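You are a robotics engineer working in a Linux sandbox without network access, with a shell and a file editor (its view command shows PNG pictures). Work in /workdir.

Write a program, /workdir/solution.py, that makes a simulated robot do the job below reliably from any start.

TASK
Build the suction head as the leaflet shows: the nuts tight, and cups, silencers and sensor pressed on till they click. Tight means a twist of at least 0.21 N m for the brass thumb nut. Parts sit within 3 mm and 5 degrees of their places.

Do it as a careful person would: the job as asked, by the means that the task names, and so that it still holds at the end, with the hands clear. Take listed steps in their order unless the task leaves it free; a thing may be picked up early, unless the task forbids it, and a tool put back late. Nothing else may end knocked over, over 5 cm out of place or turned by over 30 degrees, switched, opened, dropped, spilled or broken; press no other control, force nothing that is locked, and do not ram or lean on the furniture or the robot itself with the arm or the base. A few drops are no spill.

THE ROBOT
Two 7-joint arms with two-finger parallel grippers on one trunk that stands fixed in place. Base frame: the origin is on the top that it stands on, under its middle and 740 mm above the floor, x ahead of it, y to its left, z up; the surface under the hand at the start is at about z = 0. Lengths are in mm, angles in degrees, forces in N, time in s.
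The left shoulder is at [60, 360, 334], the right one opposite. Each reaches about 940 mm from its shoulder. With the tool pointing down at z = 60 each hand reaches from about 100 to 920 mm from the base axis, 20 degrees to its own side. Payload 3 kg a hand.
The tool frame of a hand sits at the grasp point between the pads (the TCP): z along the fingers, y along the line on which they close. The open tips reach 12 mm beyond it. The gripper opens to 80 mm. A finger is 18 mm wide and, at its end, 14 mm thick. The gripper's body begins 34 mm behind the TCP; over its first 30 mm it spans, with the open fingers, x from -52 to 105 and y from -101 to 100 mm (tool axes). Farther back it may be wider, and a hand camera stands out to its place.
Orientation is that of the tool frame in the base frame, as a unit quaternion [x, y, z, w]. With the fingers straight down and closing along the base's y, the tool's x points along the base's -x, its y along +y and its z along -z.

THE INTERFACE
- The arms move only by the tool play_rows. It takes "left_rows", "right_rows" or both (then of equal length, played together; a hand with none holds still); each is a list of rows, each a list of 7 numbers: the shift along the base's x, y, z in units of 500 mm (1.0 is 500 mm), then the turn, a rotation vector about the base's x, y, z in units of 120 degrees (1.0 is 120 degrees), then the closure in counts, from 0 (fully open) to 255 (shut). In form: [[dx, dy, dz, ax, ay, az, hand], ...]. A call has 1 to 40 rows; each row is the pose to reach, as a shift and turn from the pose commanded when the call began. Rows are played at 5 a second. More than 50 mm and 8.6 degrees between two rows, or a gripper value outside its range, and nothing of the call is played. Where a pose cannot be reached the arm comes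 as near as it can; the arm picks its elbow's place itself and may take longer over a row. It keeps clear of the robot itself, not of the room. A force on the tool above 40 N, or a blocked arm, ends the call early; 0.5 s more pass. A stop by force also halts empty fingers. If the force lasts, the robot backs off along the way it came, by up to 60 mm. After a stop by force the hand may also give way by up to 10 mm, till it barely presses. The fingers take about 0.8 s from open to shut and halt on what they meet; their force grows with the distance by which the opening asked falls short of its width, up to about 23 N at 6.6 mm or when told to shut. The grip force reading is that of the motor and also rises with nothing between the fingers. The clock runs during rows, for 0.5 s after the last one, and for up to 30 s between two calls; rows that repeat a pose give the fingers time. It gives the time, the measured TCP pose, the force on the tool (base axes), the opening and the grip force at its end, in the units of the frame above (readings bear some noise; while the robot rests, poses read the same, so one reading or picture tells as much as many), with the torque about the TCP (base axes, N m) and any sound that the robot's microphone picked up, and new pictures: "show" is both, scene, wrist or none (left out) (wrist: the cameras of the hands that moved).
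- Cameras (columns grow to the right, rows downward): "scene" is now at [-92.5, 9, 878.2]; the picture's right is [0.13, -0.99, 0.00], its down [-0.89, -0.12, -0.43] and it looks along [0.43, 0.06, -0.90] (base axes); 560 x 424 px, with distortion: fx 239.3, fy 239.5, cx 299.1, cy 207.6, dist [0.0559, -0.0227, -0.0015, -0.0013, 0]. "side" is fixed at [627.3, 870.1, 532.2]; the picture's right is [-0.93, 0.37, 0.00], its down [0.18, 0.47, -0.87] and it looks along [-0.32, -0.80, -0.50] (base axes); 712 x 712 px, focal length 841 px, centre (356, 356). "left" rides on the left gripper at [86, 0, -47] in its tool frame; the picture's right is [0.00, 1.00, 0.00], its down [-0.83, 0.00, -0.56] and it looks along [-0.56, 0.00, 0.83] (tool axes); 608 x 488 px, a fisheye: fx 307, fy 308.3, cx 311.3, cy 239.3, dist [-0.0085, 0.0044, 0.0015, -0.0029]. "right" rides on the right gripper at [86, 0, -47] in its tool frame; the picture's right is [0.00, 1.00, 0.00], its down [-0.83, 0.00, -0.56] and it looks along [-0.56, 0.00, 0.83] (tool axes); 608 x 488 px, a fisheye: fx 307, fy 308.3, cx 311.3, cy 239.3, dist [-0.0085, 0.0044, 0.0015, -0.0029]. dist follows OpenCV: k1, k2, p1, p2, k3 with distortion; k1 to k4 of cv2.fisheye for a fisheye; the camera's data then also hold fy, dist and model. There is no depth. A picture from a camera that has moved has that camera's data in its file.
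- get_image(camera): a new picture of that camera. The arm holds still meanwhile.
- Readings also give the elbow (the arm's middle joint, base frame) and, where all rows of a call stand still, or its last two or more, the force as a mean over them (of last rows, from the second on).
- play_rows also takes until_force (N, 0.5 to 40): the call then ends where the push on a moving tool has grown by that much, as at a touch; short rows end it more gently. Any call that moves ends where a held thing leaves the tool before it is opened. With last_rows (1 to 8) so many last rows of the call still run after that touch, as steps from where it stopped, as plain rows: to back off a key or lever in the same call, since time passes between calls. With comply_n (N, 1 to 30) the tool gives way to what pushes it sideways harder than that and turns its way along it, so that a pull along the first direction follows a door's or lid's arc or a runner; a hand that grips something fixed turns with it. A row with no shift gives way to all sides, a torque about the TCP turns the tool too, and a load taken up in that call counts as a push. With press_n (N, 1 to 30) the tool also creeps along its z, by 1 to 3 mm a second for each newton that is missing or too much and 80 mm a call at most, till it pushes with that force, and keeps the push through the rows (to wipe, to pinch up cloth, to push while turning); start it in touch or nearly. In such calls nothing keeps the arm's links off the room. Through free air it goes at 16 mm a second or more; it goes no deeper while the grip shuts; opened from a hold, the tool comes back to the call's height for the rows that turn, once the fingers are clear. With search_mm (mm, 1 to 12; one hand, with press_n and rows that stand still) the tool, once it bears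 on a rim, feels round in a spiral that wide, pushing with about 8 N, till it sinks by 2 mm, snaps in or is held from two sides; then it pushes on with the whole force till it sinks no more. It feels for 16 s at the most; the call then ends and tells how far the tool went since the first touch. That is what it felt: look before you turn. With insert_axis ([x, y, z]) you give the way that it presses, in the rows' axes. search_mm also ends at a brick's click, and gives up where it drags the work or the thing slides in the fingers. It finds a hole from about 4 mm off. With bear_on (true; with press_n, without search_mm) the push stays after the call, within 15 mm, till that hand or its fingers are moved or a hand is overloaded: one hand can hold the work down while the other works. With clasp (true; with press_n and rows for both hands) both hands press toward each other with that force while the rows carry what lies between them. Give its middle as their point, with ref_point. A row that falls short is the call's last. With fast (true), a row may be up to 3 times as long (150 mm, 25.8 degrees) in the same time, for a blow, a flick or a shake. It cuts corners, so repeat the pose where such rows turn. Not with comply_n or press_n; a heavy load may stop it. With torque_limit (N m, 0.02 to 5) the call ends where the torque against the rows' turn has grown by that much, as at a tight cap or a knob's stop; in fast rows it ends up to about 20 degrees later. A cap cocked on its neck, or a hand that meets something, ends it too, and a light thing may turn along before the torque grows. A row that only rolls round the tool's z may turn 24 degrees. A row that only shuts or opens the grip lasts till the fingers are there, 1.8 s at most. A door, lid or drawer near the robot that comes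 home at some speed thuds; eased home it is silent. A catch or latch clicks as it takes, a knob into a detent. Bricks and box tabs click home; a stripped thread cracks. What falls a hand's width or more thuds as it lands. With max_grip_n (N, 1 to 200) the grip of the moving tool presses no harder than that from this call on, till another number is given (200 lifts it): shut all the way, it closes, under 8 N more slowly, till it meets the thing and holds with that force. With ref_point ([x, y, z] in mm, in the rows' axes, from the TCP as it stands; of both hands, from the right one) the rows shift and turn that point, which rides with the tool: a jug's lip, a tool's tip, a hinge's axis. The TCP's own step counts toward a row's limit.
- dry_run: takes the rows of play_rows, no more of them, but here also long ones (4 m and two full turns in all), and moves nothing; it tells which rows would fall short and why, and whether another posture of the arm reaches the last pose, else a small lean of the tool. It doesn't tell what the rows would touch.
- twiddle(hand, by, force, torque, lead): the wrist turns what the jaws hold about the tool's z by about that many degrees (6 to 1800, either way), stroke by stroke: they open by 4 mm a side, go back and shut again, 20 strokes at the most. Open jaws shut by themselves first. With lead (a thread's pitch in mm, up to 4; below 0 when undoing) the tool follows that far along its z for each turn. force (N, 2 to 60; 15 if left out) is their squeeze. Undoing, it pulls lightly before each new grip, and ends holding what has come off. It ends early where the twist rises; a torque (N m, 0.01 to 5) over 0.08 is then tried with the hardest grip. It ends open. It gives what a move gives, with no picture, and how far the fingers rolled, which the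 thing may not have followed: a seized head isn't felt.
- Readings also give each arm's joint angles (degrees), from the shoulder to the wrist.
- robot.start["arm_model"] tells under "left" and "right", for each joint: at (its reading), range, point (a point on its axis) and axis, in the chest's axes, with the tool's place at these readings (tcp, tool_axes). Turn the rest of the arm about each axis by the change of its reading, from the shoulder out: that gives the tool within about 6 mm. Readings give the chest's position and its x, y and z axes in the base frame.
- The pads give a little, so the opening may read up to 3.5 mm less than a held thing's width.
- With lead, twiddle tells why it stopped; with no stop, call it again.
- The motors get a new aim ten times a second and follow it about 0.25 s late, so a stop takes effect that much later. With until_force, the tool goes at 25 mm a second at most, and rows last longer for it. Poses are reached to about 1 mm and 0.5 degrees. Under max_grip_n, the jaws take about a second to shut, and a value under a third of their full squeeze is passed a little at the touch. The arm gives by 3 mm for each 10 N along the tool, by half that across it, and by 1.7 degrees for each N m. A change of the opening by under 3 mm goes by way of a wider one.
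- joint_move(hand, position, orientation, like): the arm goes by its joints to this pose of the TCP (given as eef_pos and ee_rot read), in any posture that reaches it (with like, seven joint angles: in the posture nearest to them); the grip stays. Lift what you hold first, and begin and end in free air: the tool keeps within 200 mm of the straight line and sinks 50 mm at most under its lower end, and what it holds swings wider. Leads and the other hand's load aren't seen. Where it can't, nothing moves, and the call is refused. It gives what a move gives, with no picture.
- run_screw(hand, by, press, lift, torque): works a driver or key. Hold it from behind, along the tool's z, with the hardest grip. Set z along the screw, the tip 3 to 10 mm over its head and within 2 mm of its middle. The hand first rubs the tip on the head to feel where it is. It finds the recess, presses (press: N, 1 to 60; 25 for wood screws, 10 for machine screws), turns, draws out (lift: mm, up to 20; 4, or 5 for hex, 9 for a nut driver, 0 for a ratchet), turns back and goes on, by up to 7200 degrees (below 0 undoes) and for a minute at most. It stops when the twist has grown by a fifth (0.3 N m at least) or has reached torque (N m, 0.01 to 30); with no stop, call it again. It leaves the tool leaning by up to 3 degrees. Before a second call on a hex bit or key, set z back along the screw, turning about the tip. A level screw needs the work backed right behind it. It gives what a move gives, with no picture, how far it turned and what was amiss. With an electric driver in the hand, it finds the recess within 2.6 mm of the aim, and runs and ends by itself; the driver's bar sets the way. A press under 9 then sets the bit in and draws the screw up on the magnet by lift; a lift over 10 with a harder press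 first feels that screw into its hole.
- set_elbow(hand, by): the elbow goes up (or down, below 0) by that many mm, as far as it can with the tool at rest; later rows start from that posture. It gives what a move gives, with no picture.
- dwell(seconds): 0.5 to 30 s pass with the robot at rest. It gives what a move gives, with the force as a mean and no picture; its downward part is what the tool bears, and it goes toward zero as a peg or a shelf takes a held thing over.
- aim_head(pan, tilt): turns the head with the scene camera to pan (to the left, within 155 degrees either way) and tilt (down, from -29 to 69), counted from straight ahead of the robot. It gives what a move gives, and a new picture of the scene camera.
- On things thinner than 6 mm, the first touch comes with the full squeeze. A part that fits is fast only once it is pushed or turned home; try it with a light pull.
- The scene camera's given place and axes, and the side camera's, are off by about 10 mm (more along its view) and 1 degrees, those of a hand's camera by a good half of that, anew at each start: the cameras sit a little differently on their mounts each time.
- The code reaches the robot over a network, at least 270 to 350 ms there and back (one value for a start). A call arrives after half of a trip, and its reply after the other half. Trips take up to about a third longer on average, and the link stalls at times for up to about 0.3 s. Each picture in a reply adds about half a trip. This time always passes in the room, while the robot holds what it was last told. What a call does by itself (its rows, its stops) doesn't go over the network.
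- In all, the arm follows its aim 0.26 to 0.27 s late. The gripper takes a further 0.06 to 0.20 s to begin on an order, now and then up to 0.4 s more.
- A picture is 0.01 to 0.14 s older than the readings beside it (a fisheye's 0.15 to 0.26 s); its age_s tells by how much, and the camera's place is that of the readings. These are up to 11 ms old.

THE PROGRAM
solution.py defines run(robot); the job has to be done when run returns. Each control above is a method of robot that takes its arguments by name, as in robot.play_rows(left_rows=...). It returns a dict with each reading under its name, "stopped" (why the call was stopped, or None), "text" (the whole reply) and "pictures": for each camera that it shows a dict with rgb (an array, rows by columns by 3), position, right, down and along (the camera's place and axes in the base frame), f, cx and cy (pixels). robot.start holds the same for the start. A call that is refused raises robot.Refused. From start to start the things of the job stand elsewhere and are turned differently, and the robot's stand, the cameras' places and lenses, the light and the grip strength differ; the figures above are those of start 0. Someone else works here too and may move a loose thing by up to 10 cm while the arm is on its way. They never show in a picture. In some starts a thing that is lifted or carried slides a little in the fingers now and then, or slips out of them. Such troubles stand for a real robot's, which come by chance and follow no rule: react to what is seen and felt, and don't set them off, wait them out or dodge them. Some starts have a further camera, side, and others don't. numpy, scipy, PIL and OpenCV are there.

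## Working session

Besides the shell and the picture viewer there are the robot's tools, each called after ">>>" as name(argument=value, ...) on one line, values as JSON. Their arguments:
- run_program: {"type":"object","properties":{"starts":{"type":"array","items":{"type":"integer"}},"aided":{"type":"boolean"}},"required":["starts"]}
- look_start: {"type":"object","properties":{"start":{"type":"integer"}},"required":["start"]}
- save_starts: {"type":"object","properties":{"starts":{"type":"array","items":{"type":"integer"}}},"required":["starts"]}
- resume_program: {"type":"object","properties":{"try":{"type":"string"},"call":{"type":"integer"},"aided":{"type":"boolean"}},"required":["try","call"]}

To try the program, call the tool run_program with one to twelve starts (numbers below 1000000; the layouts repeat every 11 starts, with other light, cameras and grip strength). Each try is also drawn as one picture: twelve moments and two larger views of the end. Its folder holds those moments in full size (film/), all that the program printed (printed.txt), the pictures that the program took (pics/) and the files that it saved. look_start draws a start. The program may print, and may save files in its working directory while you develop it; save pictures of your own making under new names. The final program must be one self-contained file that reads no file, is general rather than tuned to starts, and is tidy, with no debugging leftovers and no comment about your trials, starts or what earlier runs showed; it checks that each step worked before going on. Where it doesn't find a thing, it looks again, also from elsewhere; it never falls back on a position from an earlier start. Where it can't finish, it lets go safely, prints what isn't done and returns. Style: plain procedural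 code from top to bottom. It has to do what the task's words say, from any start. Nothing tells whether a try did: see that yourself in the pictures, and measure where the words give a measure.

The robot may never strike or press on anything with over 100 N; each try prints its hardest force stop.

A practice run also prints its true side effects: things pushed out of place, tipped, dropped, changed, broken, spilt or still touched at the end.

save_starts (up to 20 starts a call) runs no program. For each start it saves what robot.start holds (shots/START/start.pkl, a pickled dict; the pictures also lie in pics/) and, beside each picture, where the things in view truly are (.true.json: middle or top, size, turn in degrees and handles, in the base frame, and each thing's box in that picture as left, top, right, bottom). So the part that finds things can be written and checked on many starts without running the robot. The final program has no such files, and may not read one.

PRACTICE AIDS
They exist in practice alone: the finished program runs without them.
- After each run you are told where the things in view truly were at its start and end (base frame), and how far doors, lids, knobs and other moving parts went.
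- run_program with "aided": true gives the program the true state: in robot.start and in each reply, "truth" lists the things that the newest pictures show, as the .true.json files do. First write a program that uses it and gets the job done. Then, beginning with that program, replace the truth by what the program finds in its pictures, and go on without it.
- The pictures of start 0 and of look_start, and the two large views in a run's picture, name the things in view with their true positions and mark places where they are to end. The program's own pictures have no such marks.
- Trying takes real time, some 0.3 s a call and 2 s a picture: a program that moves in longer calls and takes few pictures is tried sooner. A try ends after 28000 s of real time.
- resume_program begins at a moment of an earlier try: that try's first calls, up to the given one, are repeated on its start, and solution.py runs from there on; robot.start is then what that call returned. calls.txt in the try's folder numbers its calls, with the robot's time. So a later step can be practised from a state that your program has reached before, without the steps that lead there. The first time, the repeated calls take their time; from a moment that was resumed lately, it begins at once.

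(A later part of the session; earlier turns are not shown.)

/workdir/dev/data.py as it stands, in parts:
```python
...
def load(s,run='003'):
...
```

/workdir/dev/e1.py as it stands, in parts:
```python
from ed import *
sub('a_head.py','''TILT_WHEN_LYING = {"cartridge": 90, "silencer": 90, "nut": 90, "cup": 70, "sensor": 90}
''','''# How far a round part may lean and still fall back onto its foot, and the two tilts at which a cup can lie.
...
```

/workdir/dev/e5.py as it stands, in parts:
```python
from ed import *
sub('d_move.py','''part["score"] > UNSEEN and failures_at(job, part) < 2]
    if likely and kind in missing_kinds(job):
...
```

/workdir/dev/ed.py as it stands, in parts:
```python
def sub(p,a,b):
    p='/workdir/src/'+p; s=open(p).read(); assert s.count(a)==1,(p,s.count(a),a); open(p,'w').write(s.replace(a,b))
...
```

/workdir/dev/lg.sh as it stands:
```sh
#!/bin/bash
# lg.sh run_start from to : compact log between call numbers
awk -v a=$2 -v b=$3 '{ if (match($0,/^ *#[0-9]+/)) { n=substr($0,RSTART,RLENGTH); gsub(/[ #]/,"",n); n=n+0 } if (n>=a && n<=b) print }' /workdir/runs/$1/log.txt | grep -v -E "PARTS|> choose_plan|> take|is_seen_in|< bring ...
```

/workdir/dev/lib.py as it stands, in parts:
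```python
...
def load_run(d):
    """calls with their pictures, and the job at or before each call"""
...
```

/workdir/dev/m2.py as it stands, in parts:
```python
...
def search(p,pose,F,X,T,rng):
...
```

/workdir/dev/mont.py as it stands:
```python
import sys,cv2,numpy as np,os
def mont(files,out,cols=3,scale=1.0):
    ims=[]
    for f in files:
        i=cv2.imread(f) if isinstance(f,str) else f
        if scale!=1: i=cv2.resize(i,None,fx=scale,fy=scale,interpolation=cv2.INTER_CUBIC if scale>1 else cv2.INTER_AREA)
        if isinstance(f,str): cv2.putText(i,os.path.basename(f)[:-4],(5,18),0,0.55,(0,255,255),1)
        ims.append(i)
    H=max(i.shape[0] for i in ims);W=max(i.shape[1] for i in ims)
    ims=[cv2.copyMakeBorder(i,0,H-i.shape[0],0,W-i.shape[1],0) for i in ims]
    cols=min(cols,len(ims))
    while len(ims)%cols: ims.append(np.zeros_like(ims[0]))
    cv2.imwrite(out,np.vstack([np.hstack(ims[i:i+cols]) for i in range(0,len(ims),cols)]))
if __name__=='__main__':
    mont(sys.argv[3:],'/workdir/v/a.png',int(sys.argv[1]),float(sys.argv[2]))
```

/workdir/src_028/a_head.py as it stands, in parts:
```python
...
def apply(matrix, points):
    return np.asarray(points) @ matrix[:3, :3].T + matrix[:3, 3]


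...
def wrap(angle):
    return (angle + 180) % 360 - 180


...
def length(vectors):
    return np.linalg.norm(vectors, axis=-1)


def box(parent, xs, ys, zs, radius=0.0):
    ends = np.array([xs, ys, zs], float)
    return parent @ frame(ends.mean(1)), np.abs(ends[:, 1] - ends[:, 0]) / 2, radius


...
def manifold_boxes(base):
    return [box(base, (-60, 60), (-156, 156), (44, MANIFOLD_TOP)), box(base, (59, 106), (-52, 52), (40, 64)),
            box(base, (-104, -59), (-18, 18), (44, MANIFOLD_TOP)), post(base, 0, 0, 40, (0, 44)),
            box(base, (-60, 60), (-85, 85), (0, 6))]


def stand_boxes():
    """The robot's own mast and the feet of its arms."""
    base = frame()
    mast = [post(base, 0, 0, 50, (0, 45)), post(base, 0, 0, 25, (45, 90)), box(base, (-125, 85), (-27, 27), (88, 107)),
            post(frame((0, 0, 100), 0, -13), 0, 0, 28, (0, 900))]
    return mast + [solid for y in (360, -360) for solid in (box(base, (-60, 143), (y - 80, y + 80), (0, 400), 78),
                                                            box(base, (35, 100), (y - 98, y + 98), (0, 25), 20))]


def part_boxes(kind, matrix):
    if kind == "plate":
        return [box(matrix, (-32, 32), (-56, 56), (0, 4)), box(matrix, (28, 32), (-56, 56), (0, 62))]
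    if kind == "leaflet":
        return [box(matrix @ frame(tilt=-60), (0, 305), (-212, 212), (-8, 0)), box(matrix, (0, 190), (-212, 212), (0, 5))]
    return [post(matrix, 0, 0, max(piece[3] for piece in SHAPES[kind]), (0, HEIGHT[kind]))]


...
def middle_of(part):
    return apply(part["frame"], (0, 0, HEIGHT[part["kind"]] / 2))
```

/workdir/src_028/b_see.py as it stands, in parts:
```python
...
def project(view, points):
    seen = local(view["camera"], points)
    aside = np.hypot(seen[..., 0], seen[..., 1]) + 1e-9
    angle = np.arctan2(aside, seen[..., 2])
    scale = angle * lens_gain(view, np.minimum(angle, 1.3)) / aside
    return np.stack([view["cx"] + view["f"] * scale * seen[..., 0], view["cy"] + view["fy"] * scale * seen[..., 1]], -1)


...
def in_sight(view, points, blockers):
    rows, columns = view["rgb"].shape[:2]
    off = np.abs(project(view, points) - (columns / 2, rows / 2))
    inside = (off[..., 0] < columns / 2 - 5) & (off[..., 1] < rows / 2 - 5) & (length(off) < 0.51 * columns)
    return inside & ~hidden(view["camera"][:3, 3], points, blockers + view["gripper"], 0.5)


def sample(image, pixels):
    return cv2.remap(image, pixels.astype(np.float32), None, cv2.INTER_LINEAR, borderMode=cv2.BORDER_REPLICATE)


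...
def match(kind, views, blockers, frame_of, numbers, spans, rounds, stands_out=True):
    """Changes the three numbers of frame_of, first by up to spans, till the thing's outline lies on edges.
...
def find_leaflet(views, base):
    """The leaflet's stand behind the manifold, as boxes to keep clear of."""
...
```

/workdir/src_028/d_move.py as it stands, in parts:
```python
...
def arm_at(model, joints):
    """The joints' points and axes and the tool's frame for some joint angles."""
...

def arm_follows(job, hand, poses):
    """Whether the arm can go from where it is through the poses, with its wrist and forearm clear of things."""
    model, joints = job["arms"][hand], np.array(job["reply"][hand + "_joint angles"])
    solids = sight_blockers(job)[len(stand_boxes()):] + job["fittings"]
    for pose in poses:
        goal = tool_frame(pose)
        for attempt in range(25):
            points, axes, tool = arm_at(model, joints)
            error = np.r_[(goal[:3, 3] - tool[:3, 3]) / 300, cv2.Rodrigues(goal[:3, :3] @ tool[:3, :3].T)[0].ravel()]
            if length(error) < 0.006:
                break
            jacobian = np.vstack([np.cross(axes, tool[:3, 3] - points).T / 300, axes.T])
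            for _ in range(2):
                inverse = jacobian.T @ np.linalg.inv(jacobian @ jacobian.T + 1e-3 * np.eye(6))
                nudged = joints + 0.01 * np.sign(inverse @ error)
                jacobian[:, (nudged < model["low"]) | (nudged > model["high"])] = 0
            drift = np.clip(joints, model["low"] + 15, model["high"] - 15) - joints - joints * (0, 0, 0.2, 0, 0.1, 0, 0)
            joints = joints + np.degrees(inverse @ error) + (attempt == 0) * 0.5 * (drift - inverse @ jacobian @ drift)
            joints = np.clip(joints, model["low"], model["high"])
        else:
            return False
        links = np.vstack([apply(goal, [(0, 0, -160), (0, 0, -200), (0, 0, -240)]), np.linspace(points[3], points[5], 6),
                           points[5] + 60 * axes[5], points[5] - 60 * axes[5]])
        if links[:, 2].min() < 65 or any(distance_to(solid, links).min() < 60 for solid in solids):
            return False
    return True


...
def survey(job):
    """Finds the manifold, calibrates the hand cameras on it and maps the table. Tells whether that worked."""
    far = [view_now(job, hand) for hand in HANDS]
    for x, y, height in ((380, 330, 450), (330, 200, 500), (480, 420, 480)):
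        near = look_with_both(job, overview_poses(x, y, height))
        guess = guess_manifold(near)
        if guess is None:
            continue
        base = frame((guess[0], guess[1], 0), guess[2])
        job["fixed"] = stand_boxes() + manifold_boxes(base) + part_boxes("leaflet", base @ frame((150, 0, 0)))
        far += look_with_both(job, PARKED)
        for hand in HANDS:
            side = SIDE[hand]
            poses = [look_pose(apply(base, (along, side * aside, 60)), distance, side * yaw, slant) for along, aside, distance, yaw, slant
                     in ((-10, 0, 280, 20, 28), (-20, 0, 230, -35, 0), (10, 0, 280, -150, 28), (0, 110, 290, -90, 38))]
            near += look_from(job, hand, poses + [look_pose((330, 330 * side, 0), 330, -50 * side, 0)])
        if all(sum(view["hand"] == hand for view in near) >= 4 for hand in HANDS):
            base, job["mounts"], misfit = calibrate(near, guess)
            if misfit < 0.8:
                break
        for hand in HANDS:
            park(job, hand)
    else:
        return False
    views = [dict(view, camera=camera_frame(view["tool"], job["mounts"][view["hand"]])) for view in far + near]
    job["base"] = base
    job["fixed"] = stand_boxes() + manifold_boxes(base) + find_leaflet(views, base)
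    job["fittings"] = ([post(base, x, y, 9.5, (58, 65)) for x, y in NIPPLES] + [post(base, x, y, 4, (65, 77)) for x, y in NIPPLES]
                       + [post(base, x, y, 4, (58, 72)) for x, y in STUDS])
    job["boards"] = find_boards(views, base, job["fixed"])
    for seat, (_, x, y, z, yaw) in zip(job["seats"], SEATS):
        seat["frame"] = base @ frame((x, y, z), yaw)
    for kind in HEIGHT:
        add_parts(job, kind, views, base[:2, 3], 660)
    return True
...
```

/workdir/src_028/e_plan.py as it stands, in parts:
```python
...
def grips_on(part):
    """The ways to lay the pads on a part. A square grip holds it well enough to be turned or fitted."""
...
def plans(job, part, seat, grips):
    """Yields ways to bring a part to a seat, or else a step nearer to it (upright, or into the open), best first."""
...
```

```bash
cd /workdir/dev; ./lg.sh 028_start331 393 401 200; ./lg.sh 028_start331 421 426 200; ./lg.sh 028_start331 439 444 200; ./lg.sh 028_start334 635 641 200;  ./lg.sh 028_start334 648 654 200; python - <<'E'
import pickle
C=pickle.load(open('/workdir/runs/028_start331/calls.pkl','rb'))
for n,name,kw,r in C:
    if n in (283,396,397,398): print(n,{k:v for k,v in r.items() if not k.startswith('right') and k not in ('pictures','chest position','chest axes')})
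E
```

```text
#393 t1178 l 5 {uf: 4} [398.2 258.2 106.2] -45.2 0.1 op 36.5 F [0.8 0.9 -0.2] 
#394 t1180 l 1 {uf: 4} [397.4 257.9 106.1] -45.0 0.1 op 36.5 F [1.1 -0.2 -0.8] 
#395 t1181 l 1 {uf: 4} [397.4 257.9 107.6] -45.2 0.1 op 36.5 F [0.5 -0.3 0.2] 
#396 t1183 l 8 {uf: 5} [397.2 257.8 92.7] -44.7 -0.2 op 36.5 F [-0.8 0.3 3.4] row 8: the force on the tool passed its limit a 
#397 t1186 l 10 {p: 14 s: 4} [397.1 257.8 91.5] -44.7 -0.2 op 36.1 F [-1.4 -0.5 0.4] row 7: the force on the tool passed its limit a [0.2 -0.1 -0.5] 
#398 t1187 l 10 {p: 14 s: 7} [397.5 257.4 91.1] -44.9 -0.2 op 36.1 F [-4.9 0.1 9.8] row 3: the force on the tool passed its limit a [0.4 -0.5 -0.4] 
< press_in False 
> put_aside left cup grip(held [0.1 0.0 26.9])
#399 t1188 l 7 {uf: 15} [397.2 257.7 91.1] -44.9 -0.3 op 36.1 F [-4.4 1.1 7.9] row 1: FORCE 
#400 t1192 l 13 [500.3 399.7 55.8] -0.2 0.1 op 36.2 F [-0.1 0.8 0.0] pop 
> set_down left cup grip(held [0.1 0.0 26.9]) [500.1 399.9 26.9 0.0 0.0]
#401 t1195 l 12 {uf: 2.5} [500.3 400.1 26.3] 0.3 0.2 op 36.2 F [0.4 0.3 0.9] row 12: FORCE 
#421 t1252 l 28 [397.1 257.7 122.2] -45.2 0.1 op 36.3 F [-0.8 0.3 0.4] 
> put_in left grip(held [-0.2 0.0 27.9]) cup@[397.0 257.9 82.0] [396.9 258.0 93.4 315.0 0.0]
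> press_in left cup [396.9 258.0 93.4 315.0 0.0]
#422 t1254 l 4 {uf: 4} [397.6 258.2 108.4] -45.2 0.1 op 36.3 F [0.2 -0.1 -0.2] 
#423 t1257 l 8 {uf: 5} [396.8 257.7 93.0] -44.9 -0.3 op 36.3 F [-0.3 -0.2 -0.9] row 8: FORCE 
#424 t1258 l 10 {p: 14 s: 4} [397.7 257.2 92.7] -44.9 -0.0 op 36.4 F [-1.1 -0.7 0.4] row 2: the force on the tool passed its limit a [0.4 -0.4 0.1] 
#425 t1259 l 10 {p: 14 s: 7} [397.5 257.6 92.5] -44.8 -0.3 op 36.4 F [-0.2 -0.2 0.1] row 2: the force on the tool passed its limit a [-0.1 0.1 0.0] 
< press_in False 
> put_aside left cup grip(held [-0.2 0.0 27.9])
#426 t1262 l 7 {uf: 15} [397.3 257.1 123.2] -44.8 -0.3 op 36.4 F [-0.9 -0.2 -1.2] 
#439 t1304 l 4 {uf: 4} [397.0 258.0 107.0] -44.7 0.2 op 35.5 F [-0.3 0.5 0.7] 
#440 t1305 l 1 {uf: 4} [397.2 258.1 109.0] -45.2 -0.2 op 35.5 F [0.3 -0.9 0.6] 
#441 t1307 l 8 {uf: 5} [397.1 258.0 103.9] -45.2 -0.2 op 35.5 F [-0.3 -0.6 1.4] row 4: FORCE 
#442 t1310 l 10 {p: 14 s: 4} [396.4 258.3 92.4] -45.2 -0.3 op 35.5 F [0.0 -0.4 0.1] row 10: SANK [-0.6 0.5 -10.8] 
< press_in True 
#443 t1311 l 2 [396.7 258.6 91.7] -45.2 -0.3 op 49.0 F [0.6 -0.5 0.2] 
#444 t1315 l 12 {uf: 10} [396.2 258.5 137.4] -45.2 -0.1 op 49.0 F [-0.1 0.3 -0.2] PIC
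> seen_in_seat () cup@[397.0 257.9 82.0] 0
< seen_in_seat (0.73 -0.60) 
< put_in True 
> bring cup@[499.7 400.7 16.5] s0.72 cup@[332.9 200.0 82.0]
< choose_plan plan(left seat grip [499.7 400.7 27.0 345.0 0.0] end [332.9 200.0 92.5 300.0 0.0]) cpu 1.5 
#635 t1554 l 4 {uf: 4} [332.3 157.3 110.3] -44.7 -0.0 op 36.7 F [-0.3 -0.4 0.4] 
#636 t1555 l 1 {uf: 4} [332.8 157.9 107.9] -45.2 -0.2 op 36.7 F [0.0 -0.3 -0.9] 
#637 t1557 l 8 {uf: 5} [334.2 156.8 93.3] -45.2 -0.1 op 36.7 F [-0.6 0.9 2.7] row 8: the force on the tool passed its limit a 
#638 t1558 l 10 {p: 14 s: 4} [334.9 156.0 92.7] -45.2 0.1 op 36.9 F [-4.9 3.5 6.1] row 3: the force on the tool passed its limit a [0.9 -0.9 -0.1] 
#639 t1561 l 10 {p: 14 s: 7} [333.8 156.8 92.6] -45.3 -0.7 op 36.9 F [0.8 -0.6 0.7] row 9: the force on the tool passed its limit a [-0.9 0.8 -0.1] 
< press_in False 
> put_aside left cup grip(held [0.3 0.0 27.6])
#640 t1563 l 7 {uf: 15} [334.0 156.2 123.9] -45.3 -0.7 op 36.3 F [0.3 -0.2 -0.1] 
#641 t1569 l 21 [498.9 219.2 56.3] -149.7 -0.1 op 36.3 F [-0.8 -0.6 0.2] 
> set_down left cup grip(held [0.3 0.0 27.6]) [499.8 219.7 27.6 210.0 0.0]
#648 left hand would fall short: row 18 19 20 21 22 23 24 25 (row 18: the arm would meet the robot's body; short by 35.0 mm and 0.0 degrees; another posture of the arm reaches the last pose)
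#649 left hand would fall short: row 18 19 20 21 (row 18: the arm would meet the robot's body; short by 35.0 mm and 0.0 degrees; another posture of the arm reaches the last pose)
#650 right hand would fall short: row 13 14 20 (row 13: the arm would meet the other arm; short by 36.0 mm and 1.0 degrees; another posture of the arm reaches the last pose)
#651 right hand would fall short: row 13 (row 13: the arm would meet the other arm; short by 31.0 mm and 3.0 degrees; another posture of the arm reaches the last pose)
#652 right hand would fall short: row 13 (row 13: the arm would meet the other arm; short by 9.0 mm and 0.0 degrees; another posture of the arm reaches the last pose)
< choose_plan plan(left seat grip [301.1 359.7 27.2 255.0 -20.0] end [333.6 157.0 92.7 315.0 -20.0]) cpu 4.2 
#654 t1598 l 24 [306.8 377.4 76.3] -105.0 -20.0 op 54.6 F [-1.0 -0.6 -0.2] PIC
283 {'stopped': 'stopped in row 12 (left hand): the force on the tool passed its limit at 40 N (the readings are from after the stop); the commanded pose is now the measured one', 'time_s': 890.5, 'left_eef_pos': [333.8, 316.3, 90.2], 'left_ee_rot': [0.708, 0.707, 0.0, -0.001], 'left_ft_force': [0.5, 0.6, -0.8], 'left_moment': [-0.01, 0.01, 0.0], 'left_opening': 9.5, 'left_finger_force': 0.1, 'left_joint angles': [123.9, 42.2, -89.6, 170.1, 79.4, 43.0, -131.4], 'left_elbow': [10.3, 138.8, 568.8], "left joints allow a turn about the tool's z of": [90.0, -250.0], 'stops so far': '1, the hardest at 40 N', 'stopped in row 12 (left hand)': 'the force on the tool passed its limit at 40 N (the readings are from after the stop); the commanded pose is now the measured one'}
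396 {'stopped': 'stopped in row 8 (left hand): the force on the tool passed its limit at 40 N (the readings are from after the stop); the commanded pose is now the measured one', 'time_s': 1183.4, 'left_eef_pos': [397.2, 257.8, 92.7], 'left_ee_rot': [0.38, 0.925, 0.003, 0.003], 'left_ft_force': [-0.8, 0.3, 3.4], 'left_moment': [-0.01, 0.02, 0.0], 'left_opening': 36.5, 'left_finger_force': 42.8, 'left_joint angles': [-47.1, 1.1, 62.8, 164.7, -5.3, 14.5, -23.9], 'left_elbow': [142.1, 342.8, 649.6], "left joints allow a turn about the tool's z of": [230.0, -140.0], 'stops so far': '2, the hardest at 40 N', 'stopped in row 8 (left hand)': 'the force on the tool passed its limit at 40 N (the readings are from after the stop); the commanded pose is now the measured one'}
397 {'stopped': 'stopped in row 7 (left hand): the force on the tool passed its limit at 40 N (the readings are from after the stop); the commanded pose is now the measured one', 'time_s': 1185.5, 'left_eef_pos': [397.1, 257.8, 91.5], 'left_ee_rot': [0.38, 0.925, 0.003, 0.003], 'left_ft_force': [-1.4, -0.5, 0.4], 'left_mean force': [0.18, -0.08, 7.66], 'left_moment': [0.03, 0.0, 0.01], 'left_opening': 36.1, 'left_finger_force': 43.2, 'left_joint angles': [-48.7, 1.8, 63.6, 164.6, -7.8, 14.4, -22.1], 'left_elbow': [146.3, 346.2, 650.7], "left joints allow a turn about the tool's z of": [230.0, -140.0], 'the left tool went since the first touch': [0.2, -0.1, -0.5], 'stops so far': '3, the hardest at 40 N', 'stopped in row 7 (left hand)': 'the force on the tool passed its limit at 40 N (the readings are from after the stop); the commanded pose is now the measured one'}
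398 {'stopped': 'stopped in row 3 (left hand): the force on the tool passed its limit at 49 N (the readings are from after the stop); the commanded pose is now the measured one', 'time_s': 1186.8, 'left_eef_pos': [397.5, 257.4, 91.1], 'left_ee_rot': [0.382, 0.924, 0.001, 0.002], 'left_ft_force': [-4.9, 0.1, 9.8], 'left_mean force': [-8.29, 2.9, 16.82], 'left_moment': [-0.04, 0.07, -0.02], 'left_opening': 36.1, 'left_finger_force': 42.9, 'left_joint angles': [-48.7, 2.3, 63.4, 164.4, -8.7, 14.6, -21.8], 'left_elbow': [147.4, 349.4, 649.3], "left joints allow a turn about the tool's z of": [230.0, -140.0], 'the left tool went since the first touch': [0.4, -0.5, -0.4], 'stops so far': '4, the hardest at 49 N', 'stopped in row 3 (left hand)': 'the force on the tool passed its limit at 49 N (the readings are from after the stop); the commanded pose is now the measured one'}
```

```bash
cd /workdir/dev; grep -h "passed its limit" ../runs/0[12]*/log.txt | grep -c -E "snap"; grep -h "passed its limit" ../runs/0[12]*/log.txt | grep -c press_n;  ./lg.sh 028_start330 513 516 200; ./lg.sh 028_start341 400 403 200; ./lg.sh 028_start338 473 476 200;  ./lg.sh 028_start337 109 112 200; python - <<'E'
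import pickle,glob,re
for f in sorted(glob.glob('/workdir/runs/02[2-8]*/calls.pkl')):
    C=pickle.load(open(f,'rb'));o=[]
    for n,name,kw,r in C:
        m=re.search(r'limit at (\d+)',r.get('stopped') or '')
        if m and int(m.group(1))>42: o.append((n,int(m.group(1)),[k for k in kw if k in('press_n','until_force')]))
    if o: print(f[14:26],o)
E
```

```text
2
19
#513 t1436 r 8 {uf: 5} [334.0 -1.7 104.8] 90.2 -0.2 op 36.0 F [0.9 0.2 0.3] row 4: FORCE 
#514 t1438 r 10 {p: 14 s: 4} [333.2 -0.0 93.9] 90.3 0.1 op 36.0 F [-0.6 0.4 1.0] row 9: the force on the tool passed its limit [-0.8 1.3 -10.6] 
#515 t1440 r 10 {p: 14 s: 7} [332.9 -0.3 92.8] 90.5 0.2 op 35.7 F [-0.2 0.8 0.4] row 7: SANK [-0.1 -0.4 -0.7] 
< press_in True 
#516 t1442 r 2 [332.9 -0.2 92.0] 90.5 0.2 op 48.8 F [-0.7 1.3 -0.6] 
#400 t1075 l 8 {uf: 5} [333.4 57.7 103.1] -89.8 0.2 op 36.5 F [-1.2 0.1 2.1] row 4: FORCE 
#401 t1077 l 10 {p: 14 s: 4} [333.2 57.9 93.6] -89.8 0.2 op 36.5 F [-1.0 -0.2 1.3] row 7: the force on the tool passed its limit a [-0.2 0.2 -9.2] 
#402 t1079 l 10 {p: 14 s: 7} [333.1 58.1 92.5] -89.5 0.0 op 36.5 F [0.1 1.4 0.2] row 6: SANK [0.1 0.3 -0.7] 
< press_in True 
#403 t1080 l 2 [333.2 58.2 91.7] -89.5 0.0 op 48.8 F [-0.7 0.0 1.1] 
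#473 t1321 r 7 {uf: 5} [333.0 -158.5 92.5] -135.1 -10.2 op 36.7 F [0.4 -1.7 3.6] row 7: FORCE 
#474 t1324 r 10 {p: 14 s: 4} [332.6 -158.6 91.5] -134.3 -10.0 op 36.7 F [-0.2 -0.4 -0.3] row 9: SANK [0.0 0.2 -0.4] 
#475 t1327 r 10 {p: 14 s: 7} [331.9 -158.7 87.8] -133.9 -10.2 op 32.9 F [0.1 0.4 -0.3] row 10: SANK [-0.3 -0.2 -3.8] 
< press_in True 
#476 t1328 r 2 [332.2 -158.6 86.7] -133.9 -10.2 op 48.9 F [-0.1 -0.2 0.1] 
#109 t312 l 8 {uf: 5} [365.6 -158.2 127.2] 180.0 -15.3 op 3.6 F [0.1 -0.6 -1.5] row 3: FORCE 
#110 t317 l 10 {p: 14 s: 4} [361.9 -159.9 118.6] -177.1 -11.2 op 3.6 F [-0.2 0.0 0.2] row 10: SANK [-3.7 -1.6 -8.2] 
#111 t326 l 10 {p: 14 s: 7} [364.5 -160.3 112.0] 179.1 -18.3 op 3.6 F [0.5 0.9 1.1] row 10: SANK [2.4 -0.3 -6.7] 
< press_in True 
#112 t327 l 2 [364.4 -160.5 111.9] 179.1 -18.3 op 12.8 F [0.0 -0.5 -0.5] 
022_start111 [(585, 48, ['press_n'])]
025_start203 [(155, 43, []), (2089, 47, []), (2091, 58, []), (2095, 48, []), (2098, 58, []), (2101, 60, []), (2121, 46, []), (2123, 44, [])]
025_start206 [(363, 46, ['press_n'])]
026_start223 [(776, 52, [])]
028_start331 [(398, 49, ['press_n']), (424, 60, ['press_n']), (425, 46, ['press_n'])]
```

```bash
cd /workdir/dev; ./lg.sh 028_start332 427 456 190 | grep -v -E "uf: 4|op 79|op 80"; echo; ./lg.sh 028_start340 519 540 190 | grep -v -E "uf: 4|op 79|op 80"; python - <<'E'
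from lib import *
for d,n,j in (('028_start332',452,443),('028_start340',530,521)):
    C=pickle.load(open('/workdir/runs/%s/calls.pkl'%d,'rb'))
    r=[c for c in C if c[0]==n][0][3];print(r['stopped'],r['left_joint angles'],r['left_elbow'],r['right_joint angles'],r['right_elbow'])
    job=pickle.load(open(sorted(glob.glob('/workdir/runs/%s/job*.pkl'%d))[-1],'rb'));print([(s[0][:3,3],s[1]) for s in job['fixed'][-2:]],[(s[0][:3,3],s[1]) for s in job['boards']])
E
```

```text
#427 right hand would fall short: row 15 18 19 20 21 22 (row 15: the arm would meet the other arm; short by 39.0 mm and 5.0 degrees; another posture of the arm reaches the last pose)
< choose_plan plan(left table grip [189.3 337.5 23.9 380.0 50.0] end [524.3 492.2 23.9 30.0 50.0]) cpu 2.8 
#429 t1218 l 15 [225.7 351.2 54.6] 20.1 50.2 op 56.7 F [-0.8 0.4 0.0] PIC
#433 t1225 l 2 [187.4 338.4 23.3] 20.9 50.3 op 37.6 F [-0.5 0.4 -0.2] 
< take grip(held [-16.5 -7.6 1.7]) cup@[183.9 336.8 16.0] t67 s0.60
#434 t1229 l 17 [525.0 492.4 54.1] 30.2 49.7 op 37.6 F [0.5 -0.4 0.2] 
> set_down left cup grip(held [-16.5 -7.6 1.7]) [524.3 492.2 23.9 30.0 50.0]
#435 t1232 l 12 {uf: 2.5} [523.8 491.9 22.9] 30.3 50.2 op 37.6 F [0.6 -0.8 0.8] row 12: FORCE 
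#436 t1234 l 2 [523.8 491.9 22.8] 30.3 50.2 op 57.6 F [0.6 -0.5 -0.5] 
#437 t1237 l 11 {uf: 10} [554.0 509.0 51.4] 30.0 50.1 op 57.6 F [1.3 0.8 -0.3] PIC
> look_again cup@[527.3 493.9 16.5] s0.17
< look_again None 
< set_down None 
> bring cup@[524.2 480.9 16.0] t67 s0.69 cup@[282.8 -8.1 82.0]
< choose_plan plan(left table grip [512.9 479.2 18.5 8.8 -20.0] end [516.4 529.9 28.8 0.0 39.5]) 
#443 t1257 l 16 [495.5 477.3 65.5] 8.7 -20.2 op 55.6 F [-0.3 -0.1 1.1] PIC
< take None cup@[522.5 484.9 16.0] t67 s0.69
> bring cup@[522.5 484.9 16.0] t67 s0.69 cup@[282.8 -8.1 82.0]
< choose_plan plan(left table grip [512.2 479.1 14.3 29.2 -5.0] end [493.6 526.2 27.0 30.0 54.5]) 
#445 t1261 l 12 [508.3 476.6 63.1] 29.0 -4.9 op 55.6 F [-0.8 0.7 0.7] PIC
#448 t1268 l 2 [511.8 479.4 14.7] 32.8 -5.3 op 37.2 F [0.8 0.0 0.2] 
< take grip(held [-25.8 0.0 7.4]) cup@[521.3 485.3 16.0] t67 s0.69
#449 t1272 l 15 [493.4 525.8 57.9] 30.1 54.7 op 37.6 F [0.5 -1.2 0.2] 
> set_down left cup grip(held [-25.8 0.0 7.4]) [493.6 526.2 27.0 30.0 54.5]
#450 t1275 l 12 {uf: 2.5} [493.7 525.8 28.5] 30.1 54.6 op 37.6 F [0.1 0.8 1.4] row 12: FORCE 
#451 t1276 l 2 [493.8 525.8 28.5] 30.1 54.6 op 48.7 F [1.4 -1.3 0.2] 
#452 t1279 l 12 {uf: 10} [515.6 538.9 48.5] 30.0 54.9 op 48.5 F [0.6 0.3 -0.7] row 10: the arm was blocked (hand on something PIC
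< set_down None 
> bring cup@[508.1 526.8 16.5] s0.63 cup@[282.8 -8.1 82.0]
< choose_plan plan(left seat grip [508.1 526.8 27.0 30.0 0.0] end [282.8 -8.1 92.5 300.0 0.0]) 
#454 t1284 l 16 [508.6 526.9 76.3] 30.0 0.3 op 55.3 F [0.5 0.4 1.0] PIC
< take None cup@[508.1 522.2 16.5] s0.63
> bring cup@[508.1 522.2 16.5] s0.63 cup@[282.8 -8.1 82.0]
< choose_plan plan(left seat grip [508.1 522.2 27.0 30.0 0.0] end [282.8 -8.1 92.5 300.0 0.0]) 
#456 t1287 l 7 [507.5 522.2 76.9] 30.0 -0.3 op 55.3 F [-0.2 -0.9 0.2] PIC

< look_again None 
< set_down None 
> bring cup@[559.5 55.3 18.0] t84 s0.70 cup@[396.7 -258.4 82.0]
< choose_plan plan(right table grip [572.2 55.5 16.5 181.2 -15.0] end [584.4 199.5 29.7 180.0 61.5]) 
#523 t1514 r 9 [586.9 54.4 65.2] -178.6 -14.7 op 56.0 F [-0.1 -0.5 0.1] PIC
#528 t1523 r 2 [571.9 56.4 16.6] -176.3 -14.8 op 36.6 F [0.0 0.5 -0.1] 
< take grip(held [-27.6 0.0 7.7]) cup@[559.7 55.3 18.0] t84 s0.70
#529 t1527 r 18 [584.8 200.5 58.7] -180.0 61.3 op 36.6 F [-0.4 -0.8 -0.5] 
> set_down right cup grip(held [-27.6 0.0 7.7]) [584.4 199.5 29.7 180.0 61.5]
#530 t1530 r 12 {uf: 2.5} [585.7 201.3 38.7] 180.0 62.0 op 36.6 F [0.3 0.1 0.2] row 12: the arm was blocked (forearm on someth 
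#531 t1532 r 2 [585.9 201.1 38.9] 180.0 62.0 op 48.6 F [0.2 -0.4 0.8] 
#532 t1536 r 12 {uf: 10} [545.6 201.2 58.1] -180.0 62.0 op 48.6 F [-0.1 0.1 -0.4] PIC
> look_again cup@[581.1 195.8 16.5] s0.08
#533 t1542 r 28 [418.7 -489.8 285.7] 8.3 29.3 op 48.6 F [0.1 0.9 1.3] 
#534 t1544 r 4 [398.8 -592.8 308.8] -19.8 25.1 op 48.6 F [-0.4 0.2 0.8] 
#535 joint_move right [399.5 -589.9 309.8] [-14.3 -7.4 -16.7 127.5 -6.8 84.4 -8.5] None
< look_again None 
< set_down None 
> bring cup@[556.7 189.9 16.0] t67 s0.66 cup@[396.7 -258.4 82.0]
< choose_plan plan(left table grip [546.1 189.1 18.8 -175.3 35.0] end [540.0 276.6 28.4 270.0 -24.5]) 
#540 t1565 l 11 [516.1 186.9 59.8] -175.4 35.1 op 56.0 F [-0.5 0.4 -0.1] PIC
stopped in row 10 (left hand): the arm was blocked (hand on something outside); the commanded pose is now the measured one [-5.6, 52.4, -22.1, 89.3, 18.5, 98.0, -5.9] [354.3, 421.4, 465.2] [29.0, -13.6, -57.7, 127.1, -13.5, 85.8, -1.4] [67.7, -434.3, 650.6]
[(array([553.19, 109.89, 132.07]), array([152.5, 212. ,   4. ])), (array([568.11, 106.56,   4.5 ]), array([ 95. , 212. ,   2.5]))] [(array([298.09, 369.13,   4.  ]), array([100.24,  67.99,   4.  ])), (array([ 284.  , -264.13,    7.  ]), array([24., 82.,  7.]))]
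stopped in row 12 (right hand): the arm was blocked (forearm on something outside); the commanded pose is now the measured one [-10.1, -7.5, -20.9, 127.5, -7.1, 84.3, -8.0] [91.0, 395.2, 656.9] [99.3, 88.5, -62.8, 88.9, 5.5, 9.9, -92.2] [83.4, -35.9, 305.6]
[(array([ 619.97, -293.28,  132.07]), array([152.5, 212. ,   4. ])), (array([ 635.24, -292.69,    4.5 ]), array([ 95. , 212. ,   2.5]))] [(array([324.  , 141.53,   4.  ]), array([ 69.86, 101.23,   4.  ])), (array([ 336.  , -514.47,    7.  ]), array([24., 82.,  7.]))]
```

```bash
cd /workdir/dev; python - <<'E'
from lib import *
C,J,V=load_run('028_start340');job=J[521]
r=[c for c in C if c[0]==530][0][3]
p,a,t=arm_at(job['arms']['right'],np.array(r['right_joint angles']));print(p,a,t[:3,3])
print([(q['kind'],middle_of(q).round()) for q in job['parts']])
ims=[v['rgb'][...,::-1] for v in V if v['n'] in (532,)]
C,J,V=load_run('028_start332');job=J[443]
print([(q['kind'],middle_of(q).round()) for q in job['parts']])
ims+=[v['rgb'][...,::-1] for v in V if v['n'] in (438,439,452)]
ims+=[cv2.resize(cv2.imread(sorted(glob.glob('../runs/028_start332/film/*'))[k]),(608,488)) for k in (9,10)]
mont([np.ascontiguousarray(i) for i in ims],'../v/a.png',3)
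E
```

```text
[[  60.   -360.    334.2 ]
 [  60.   -360.    334.2 ]
 [   8.98  -48.19  342.44]
 [  81.19  -35.38  304.74]
 [ 401.59  112.73  132.43]
 [ 401.59  112.73  132.43]
 [ 497.65  200.93   85.64]] [[ 0.    0.    1.  ]
 [-0.99 -0.16  0.  ]
 [-0.16  0.99  0.03]
 [-0.45 -0.05 -0.89]
 [ 0.87  0.17 -0.46]
 [-0.47  0.04 -0.88]
 [ 0.88  0.   -0.47]] [586.13 201.18  38.63]
[('sensor', array([ 459., -295.,   22.])), ('cup', array([560.,  55.,  18.]))]
[('cup', array([ 41., 229.,  16.])), ('sensor', array([178., -30.,  22.])), ('cup', array([523., 485.,  16.]))]
```

View /workdir/v/a.png

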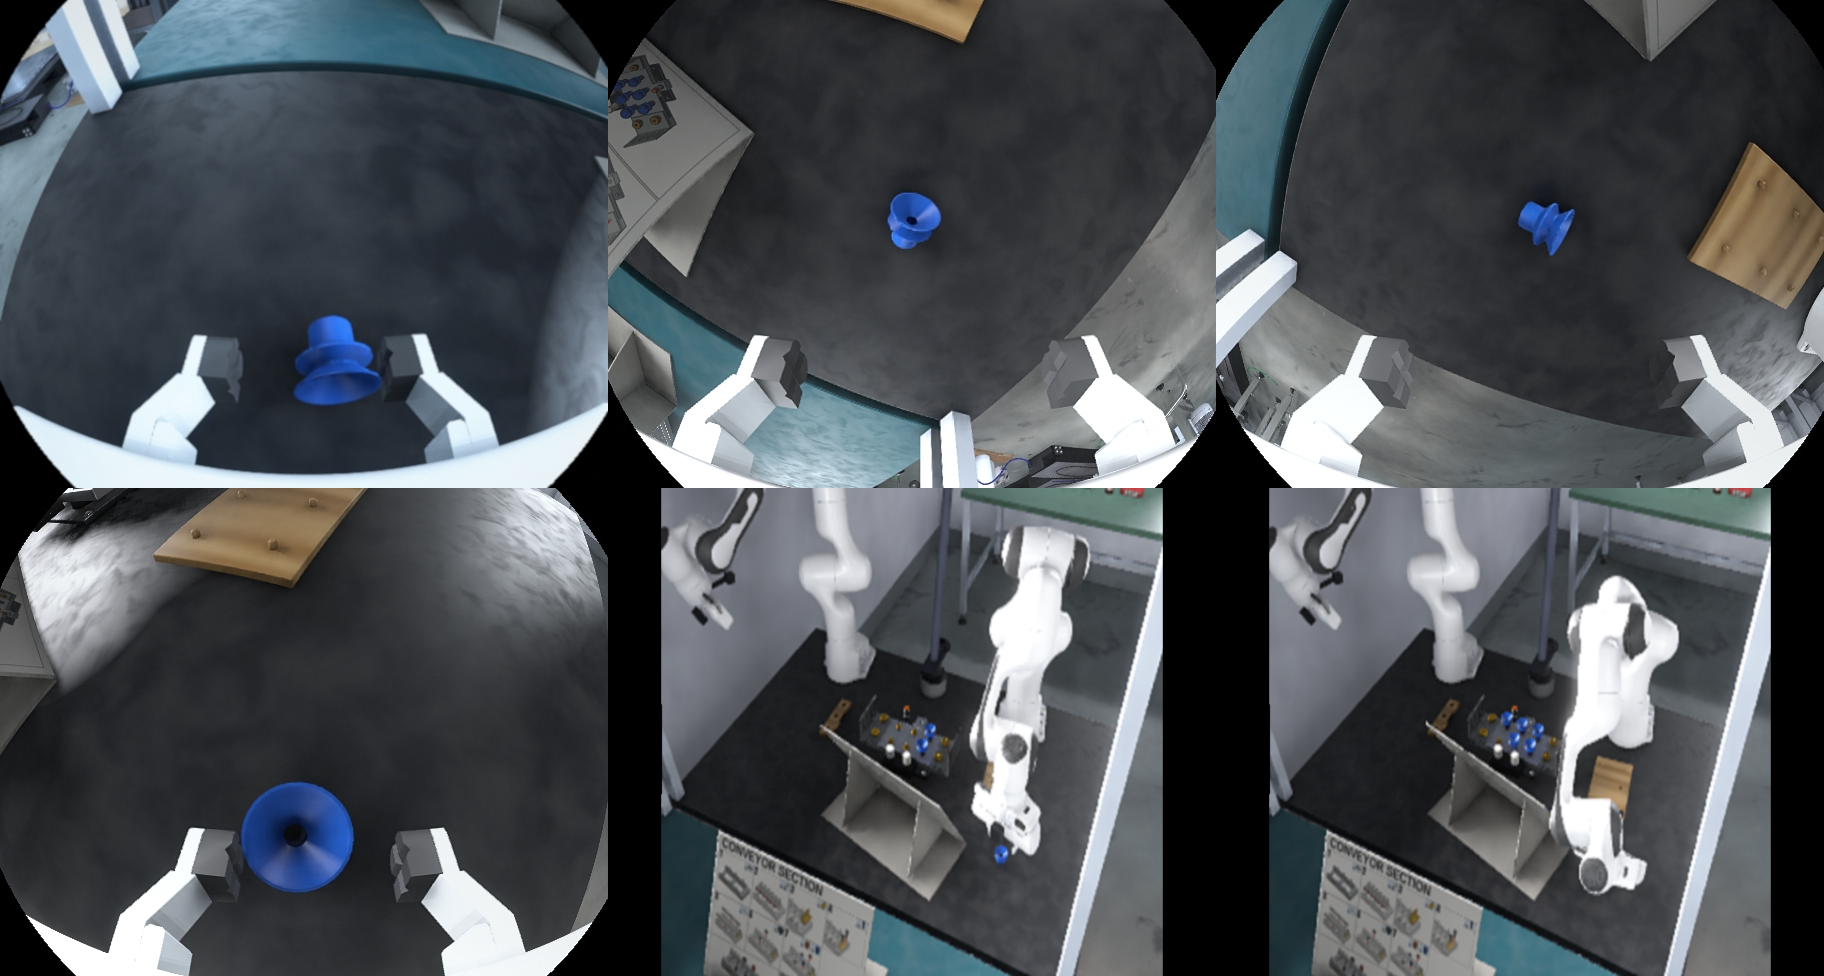

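```bash
cd /workdir/dev; python - <<'E'
from lib import *
def top(d):
    C,J,V=load_run(d);job=J[min(J)];b=job['base']
    xs=np.arange(500,-500,-2.5);ys=np.arange(800,-800,-2.5)
    G=apply(b,np.stack(np.meshgrid(xs,ys,[0.],indexing='ij'),-1)[:,:,0])
    best=np.zeros(G.shape[:2]);im=np.zeros(G.shape,np.uint8)
    for v in V:
        if v['camera'][2,3]<200: continue
        w=in_sight(v,G,job['fixed'])*v['camera'][2,3]/length(G-v['camera'][:3,3])**2
        s=sample(v['rgb'],project(v,G));im[w>best]=s[w>best];best=np.maximum(best,w)
    im=np.ascontiguousarray(im[...,::-1])
    for x in (300,350,400): cv2.line(im,(0,int((500-x)/2.5)),(15,int((500-x)/2.5)),(0,255,255));cv2.line(im,(625,int((500-x)/2.5)),(640,int((500-x)/2.5)),(0,255,255))
    for y in (600,650,700,-600,-650,-700): cv2.line(im,(int((800-y)/2.5),0),(int((800-y)/2.5),15),(0,255,255))
    for x in (300,350,400):
        for y in (600,650,-600,-650): cv2.circle(im,(int((800-y)/2.5),int((500-x)/2.5)),1,(0,0,255),-1)
    return cv2.resize(im,None,fx=1.4,fy=1.4)
mont([top('028_start%d'%s) for s in (332,340,331,336)],'../v/a.png',2)
E
```

```text
(no output)
```

View /workdir/v/a.png

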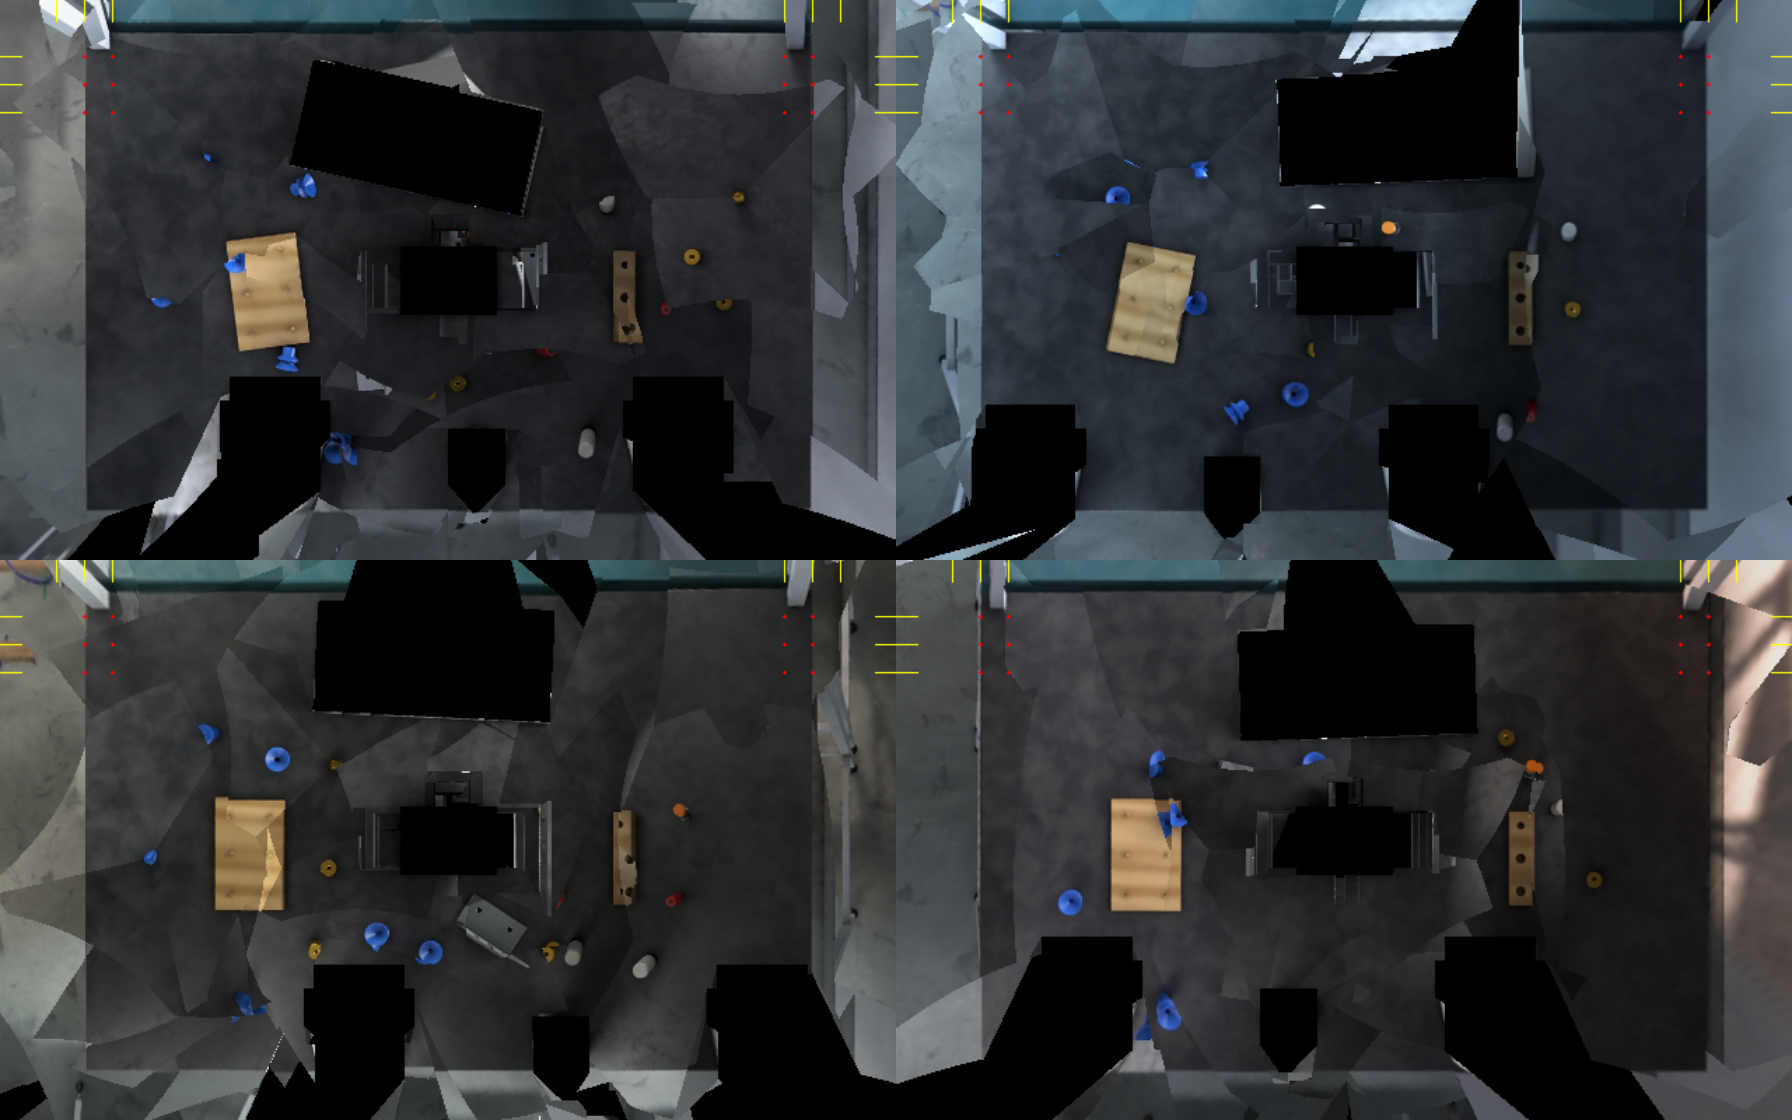

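```bash
cd /workdir/dev; cat > e_tmp.py <<'E'
from ed import *
sub('a_head.py','''def stand_boxes():''','''def bench_wall(base):
    """The back wall, with its posts, of the bench that the manifold is fixed to."""
    return box(base, (412, 500), (-650, 650), (0, 900))


def stand_boxes():''')
sub('d_move.py','''stand_boxes() + manifold_boxes(base) + part_boxes(''','''stand_boxes() + manifold_boxes(base) + [bench_wall(base)] + part_boxes(''')
sub('d_move.py','''stand_boxes() + manifold_boxes(base) + find_leaflet(''','''stand_boxes() + manifold_boxes(base) + [bench_wall(base)] + find_leaflet(''')
sub('d_move.py','''points[5] + 60 * axes[5], points[5] - 60 * axes[5]])''','''points[5] - 40 * axes[5], points[5] + 85 * axes[5], points[5] + 70 * axes[5] - 90 * axes[4]])''')
E
python e_tmp.py; cat > t31.py <<'E'
"""re-plan every bring of a run offline: is the executed grip still among the first plans?"""
from lib import *
import re
for d in sys.argv[1:]:
    L=open('../runs/%s/log.txt'%d).read().split('\n');n=0;out=[]
    for i,l in enumerate(L):
        m=re.match(r' *#(\d+)',l)
        if m: n=int(m.group(1))
        m=re.match(r' *> bring +(\w+)@(\[.*?\]).*?( None|@\[.*\])$',l)
        if m: cur=(m.group(1),np.array(eval(m.group(2))),m.group(3),n)
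        m=re.match(r' *< choose_plan plan\((\w+) (\w+) grip (\[.*?\]) end (\[.*?\])',l)
        if m:
            g,e=np.array(eval(m.group(3))),np.array(eval(m.group(4)))
            if max(abs(g[4]),abs(e[4]))<25: continue
            fs=[f for f in sorted(glob.glob('../runs/%s/job*.pkl'%d)) if int(f[-7:-4])>=cur[3]]
            job=pickle.load(open(fs[0],'rb'));job['fixed']=job['fixed'][:-2]+[bench_wall(job['base'])]+job['fixed'][-2:]
            part=min(job['parts'],key=lambda p:length(middle_of(p)-cur[1]))
            seat=None if 'None' in cur[2] else [s for s in job['seats'] if s['kind']==cur[0]][0]
            k=-1;found=None
            for k,plan in enumerate(itertools.islice(plans(job,part,seat,grips_on(part)),25)):
                if plan['hand']==m.group(1) and length(wrap(plan['grip']['pose'][3:]-g[3:]))<1: found=k;break
            out.append('%s#%d:%s'%(cur[0][:3],cur[3],found if found is not None else 'GONE(%d) %s t%d %s'%(k+1,cur[1].round(),part['tilt'],g[3:])))
    print(d,*out,flush=True)
E
(python t31.py 028_start33{0,1,2,3,4,5} > /tmp/a.txt &  python t31.py 028_start33{6,7,8,9} 028_start34{0,1} > /tmp/b.txt; wait); cat /tmp/a.txt /tmp/b.txt
```

```text
028_start330 nut#214:GONE(10) [150. 260.   8.] t0 [280.  45.]
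028_start331 nut#136:0 nut#228:0 cup#403:1
028_start332 cup#420:6 cup#441:0 cup#443:0 cup#466:14 cup#514:0
028_start333 nut#100:0
028_start334 nut#13:0 nut#458:0 nut#470:7
028_start335 sil#43:0
028_start336 cup#441:GONE(25) [ 31. 223.  16.] t0 [270.  45.]
028_start337 nut#310:0 cup#435:5
028_start338 car#13:0 cup#407:0 cup#438:0
028_start339 sil#44:12
028_start340 car#13:0 sil#65:0 nut#241:4 cup#378:GONE(17) [118. -19.  16.] t0 [315.  55.] cup#404:0 cup#406:0 cup#458:0 cup#484:1 cup#506:0 cup#521:0 cup#538:0
028_start341 nut#174:GONE(10) [151. 261.   8.] t0 [280.  45.]
```

```bash
cd /workdir/dev; cat > t32.py <<'E'
from lib import *
import lib
old={}
src=open('/workdir/src_028/d_move.py').read();i=src.index('def arm_follows');j=src.index('\n\n\n',i)
new=arm_follows
exec(src[i:j],lib.__dict__);oldf=lib.arm_follows
for d,n,c in (('330',214,(150,260)),('336',441,(31,223)),('340',378,(118,-19)),('332',466,(40,229)),('337',435,(64,238)),('339',44,(114,-240))):
    fs=[f for f in sorted(glob.glob('../runs/028_start%s/job*.pkl'%d)) if int(f[-7:-4])>=n]
    job=pickle.load(open(fs[0],'rb'));job['fixed']=job['fixed'][:-2]+[bench_wall(job['base'])]+job['fixed'][-2:]
    part=min(job['parts'],key=lambda p:length(middle_of(p)[:2]-c));seat=[s for s in job['seats'] if s['kind']==part['kind']][0]
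    for f in (oldf,new):
        lib.arm_follows=f
        print(d,*[' '.join('%s%d/%d'%(p['hand'][0],*p['grip']['pose'][3:]) for p in itertools.islice(plans(job,part,seat,g(part)),40) if p['hand']==('right' if d=='339' else 'left') or d=='340')+' |' for g in (grips_on,edge_grips_on,side_grips_on)][:3 if d in('330','336') else 1],flush=True)
E
python t32.py; grep "< choose_plan" ../runs/028_start340/log.txt | grep "315.0, 55"
```

```text
330 l255/40 |  | l280/45 |
330 l255/40 |  | l280/45 |
336 l270/50 l225/50 l240/50 l270/40 |  | l270/45 l270/45 |
336 l270/50 l225/50 l240/50 l270/40 |  | l270/45 l270/45 |
340 l315/55 r30/55 r30/50 l300/60 l315/60 l300/55 r30/60 l285/55 l285/50 l315/50 r15/50 l270/40 l345/40 r30/55 l0/40 r0/40 r30/60 r15/40 l345/40 r345/40 r0/40 |
340 r30/55 r30/50 l300/55 r30/60 l285/55 l285/50 r15/50 l270/40 l345/40 r30/55 l0/40 r0/40 r30/60 r15/40 l345/40 r345/40 r0/40 |
332 l270/55 l270/50 l270/60 l255/50 l270/50 l270/55 l225/55 |
332 l270/55 l270/50 l270/60 l255/50 l270/50 l270/55 l225/55 |
337 l270/55 l270/60 l270/55 l270/60 l255/60 l255/55 l255/60 l270/50 l285/55 l285/50 l270/50 l255/50 |
337 l270/55 l270/60 l270/55 l270/60 l255/60 l255/55 l255/60 l270/50 l285/55 l285/50 l270/50 l255/50 |
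339 r60/55 r75/55 r75/50 r60/50 r45/55 r30/55 r90/50 r75/50 r60/60 r90/60 r45/60 r15/40 r15/40 |
339 r60/55 r75/55 r75/50 r60/50 r45/55 r30/55 r90/50 r75/50 r60/60 r90/60 r45/60 r15/40 r15/40 |
  < choose_plan plan(left table grip [115.9, -17.4, 28.3, 315.0, 55.0] end [158.8, -98.3, 28.3, 300.0, 55.0]) cpu 1.7 
```

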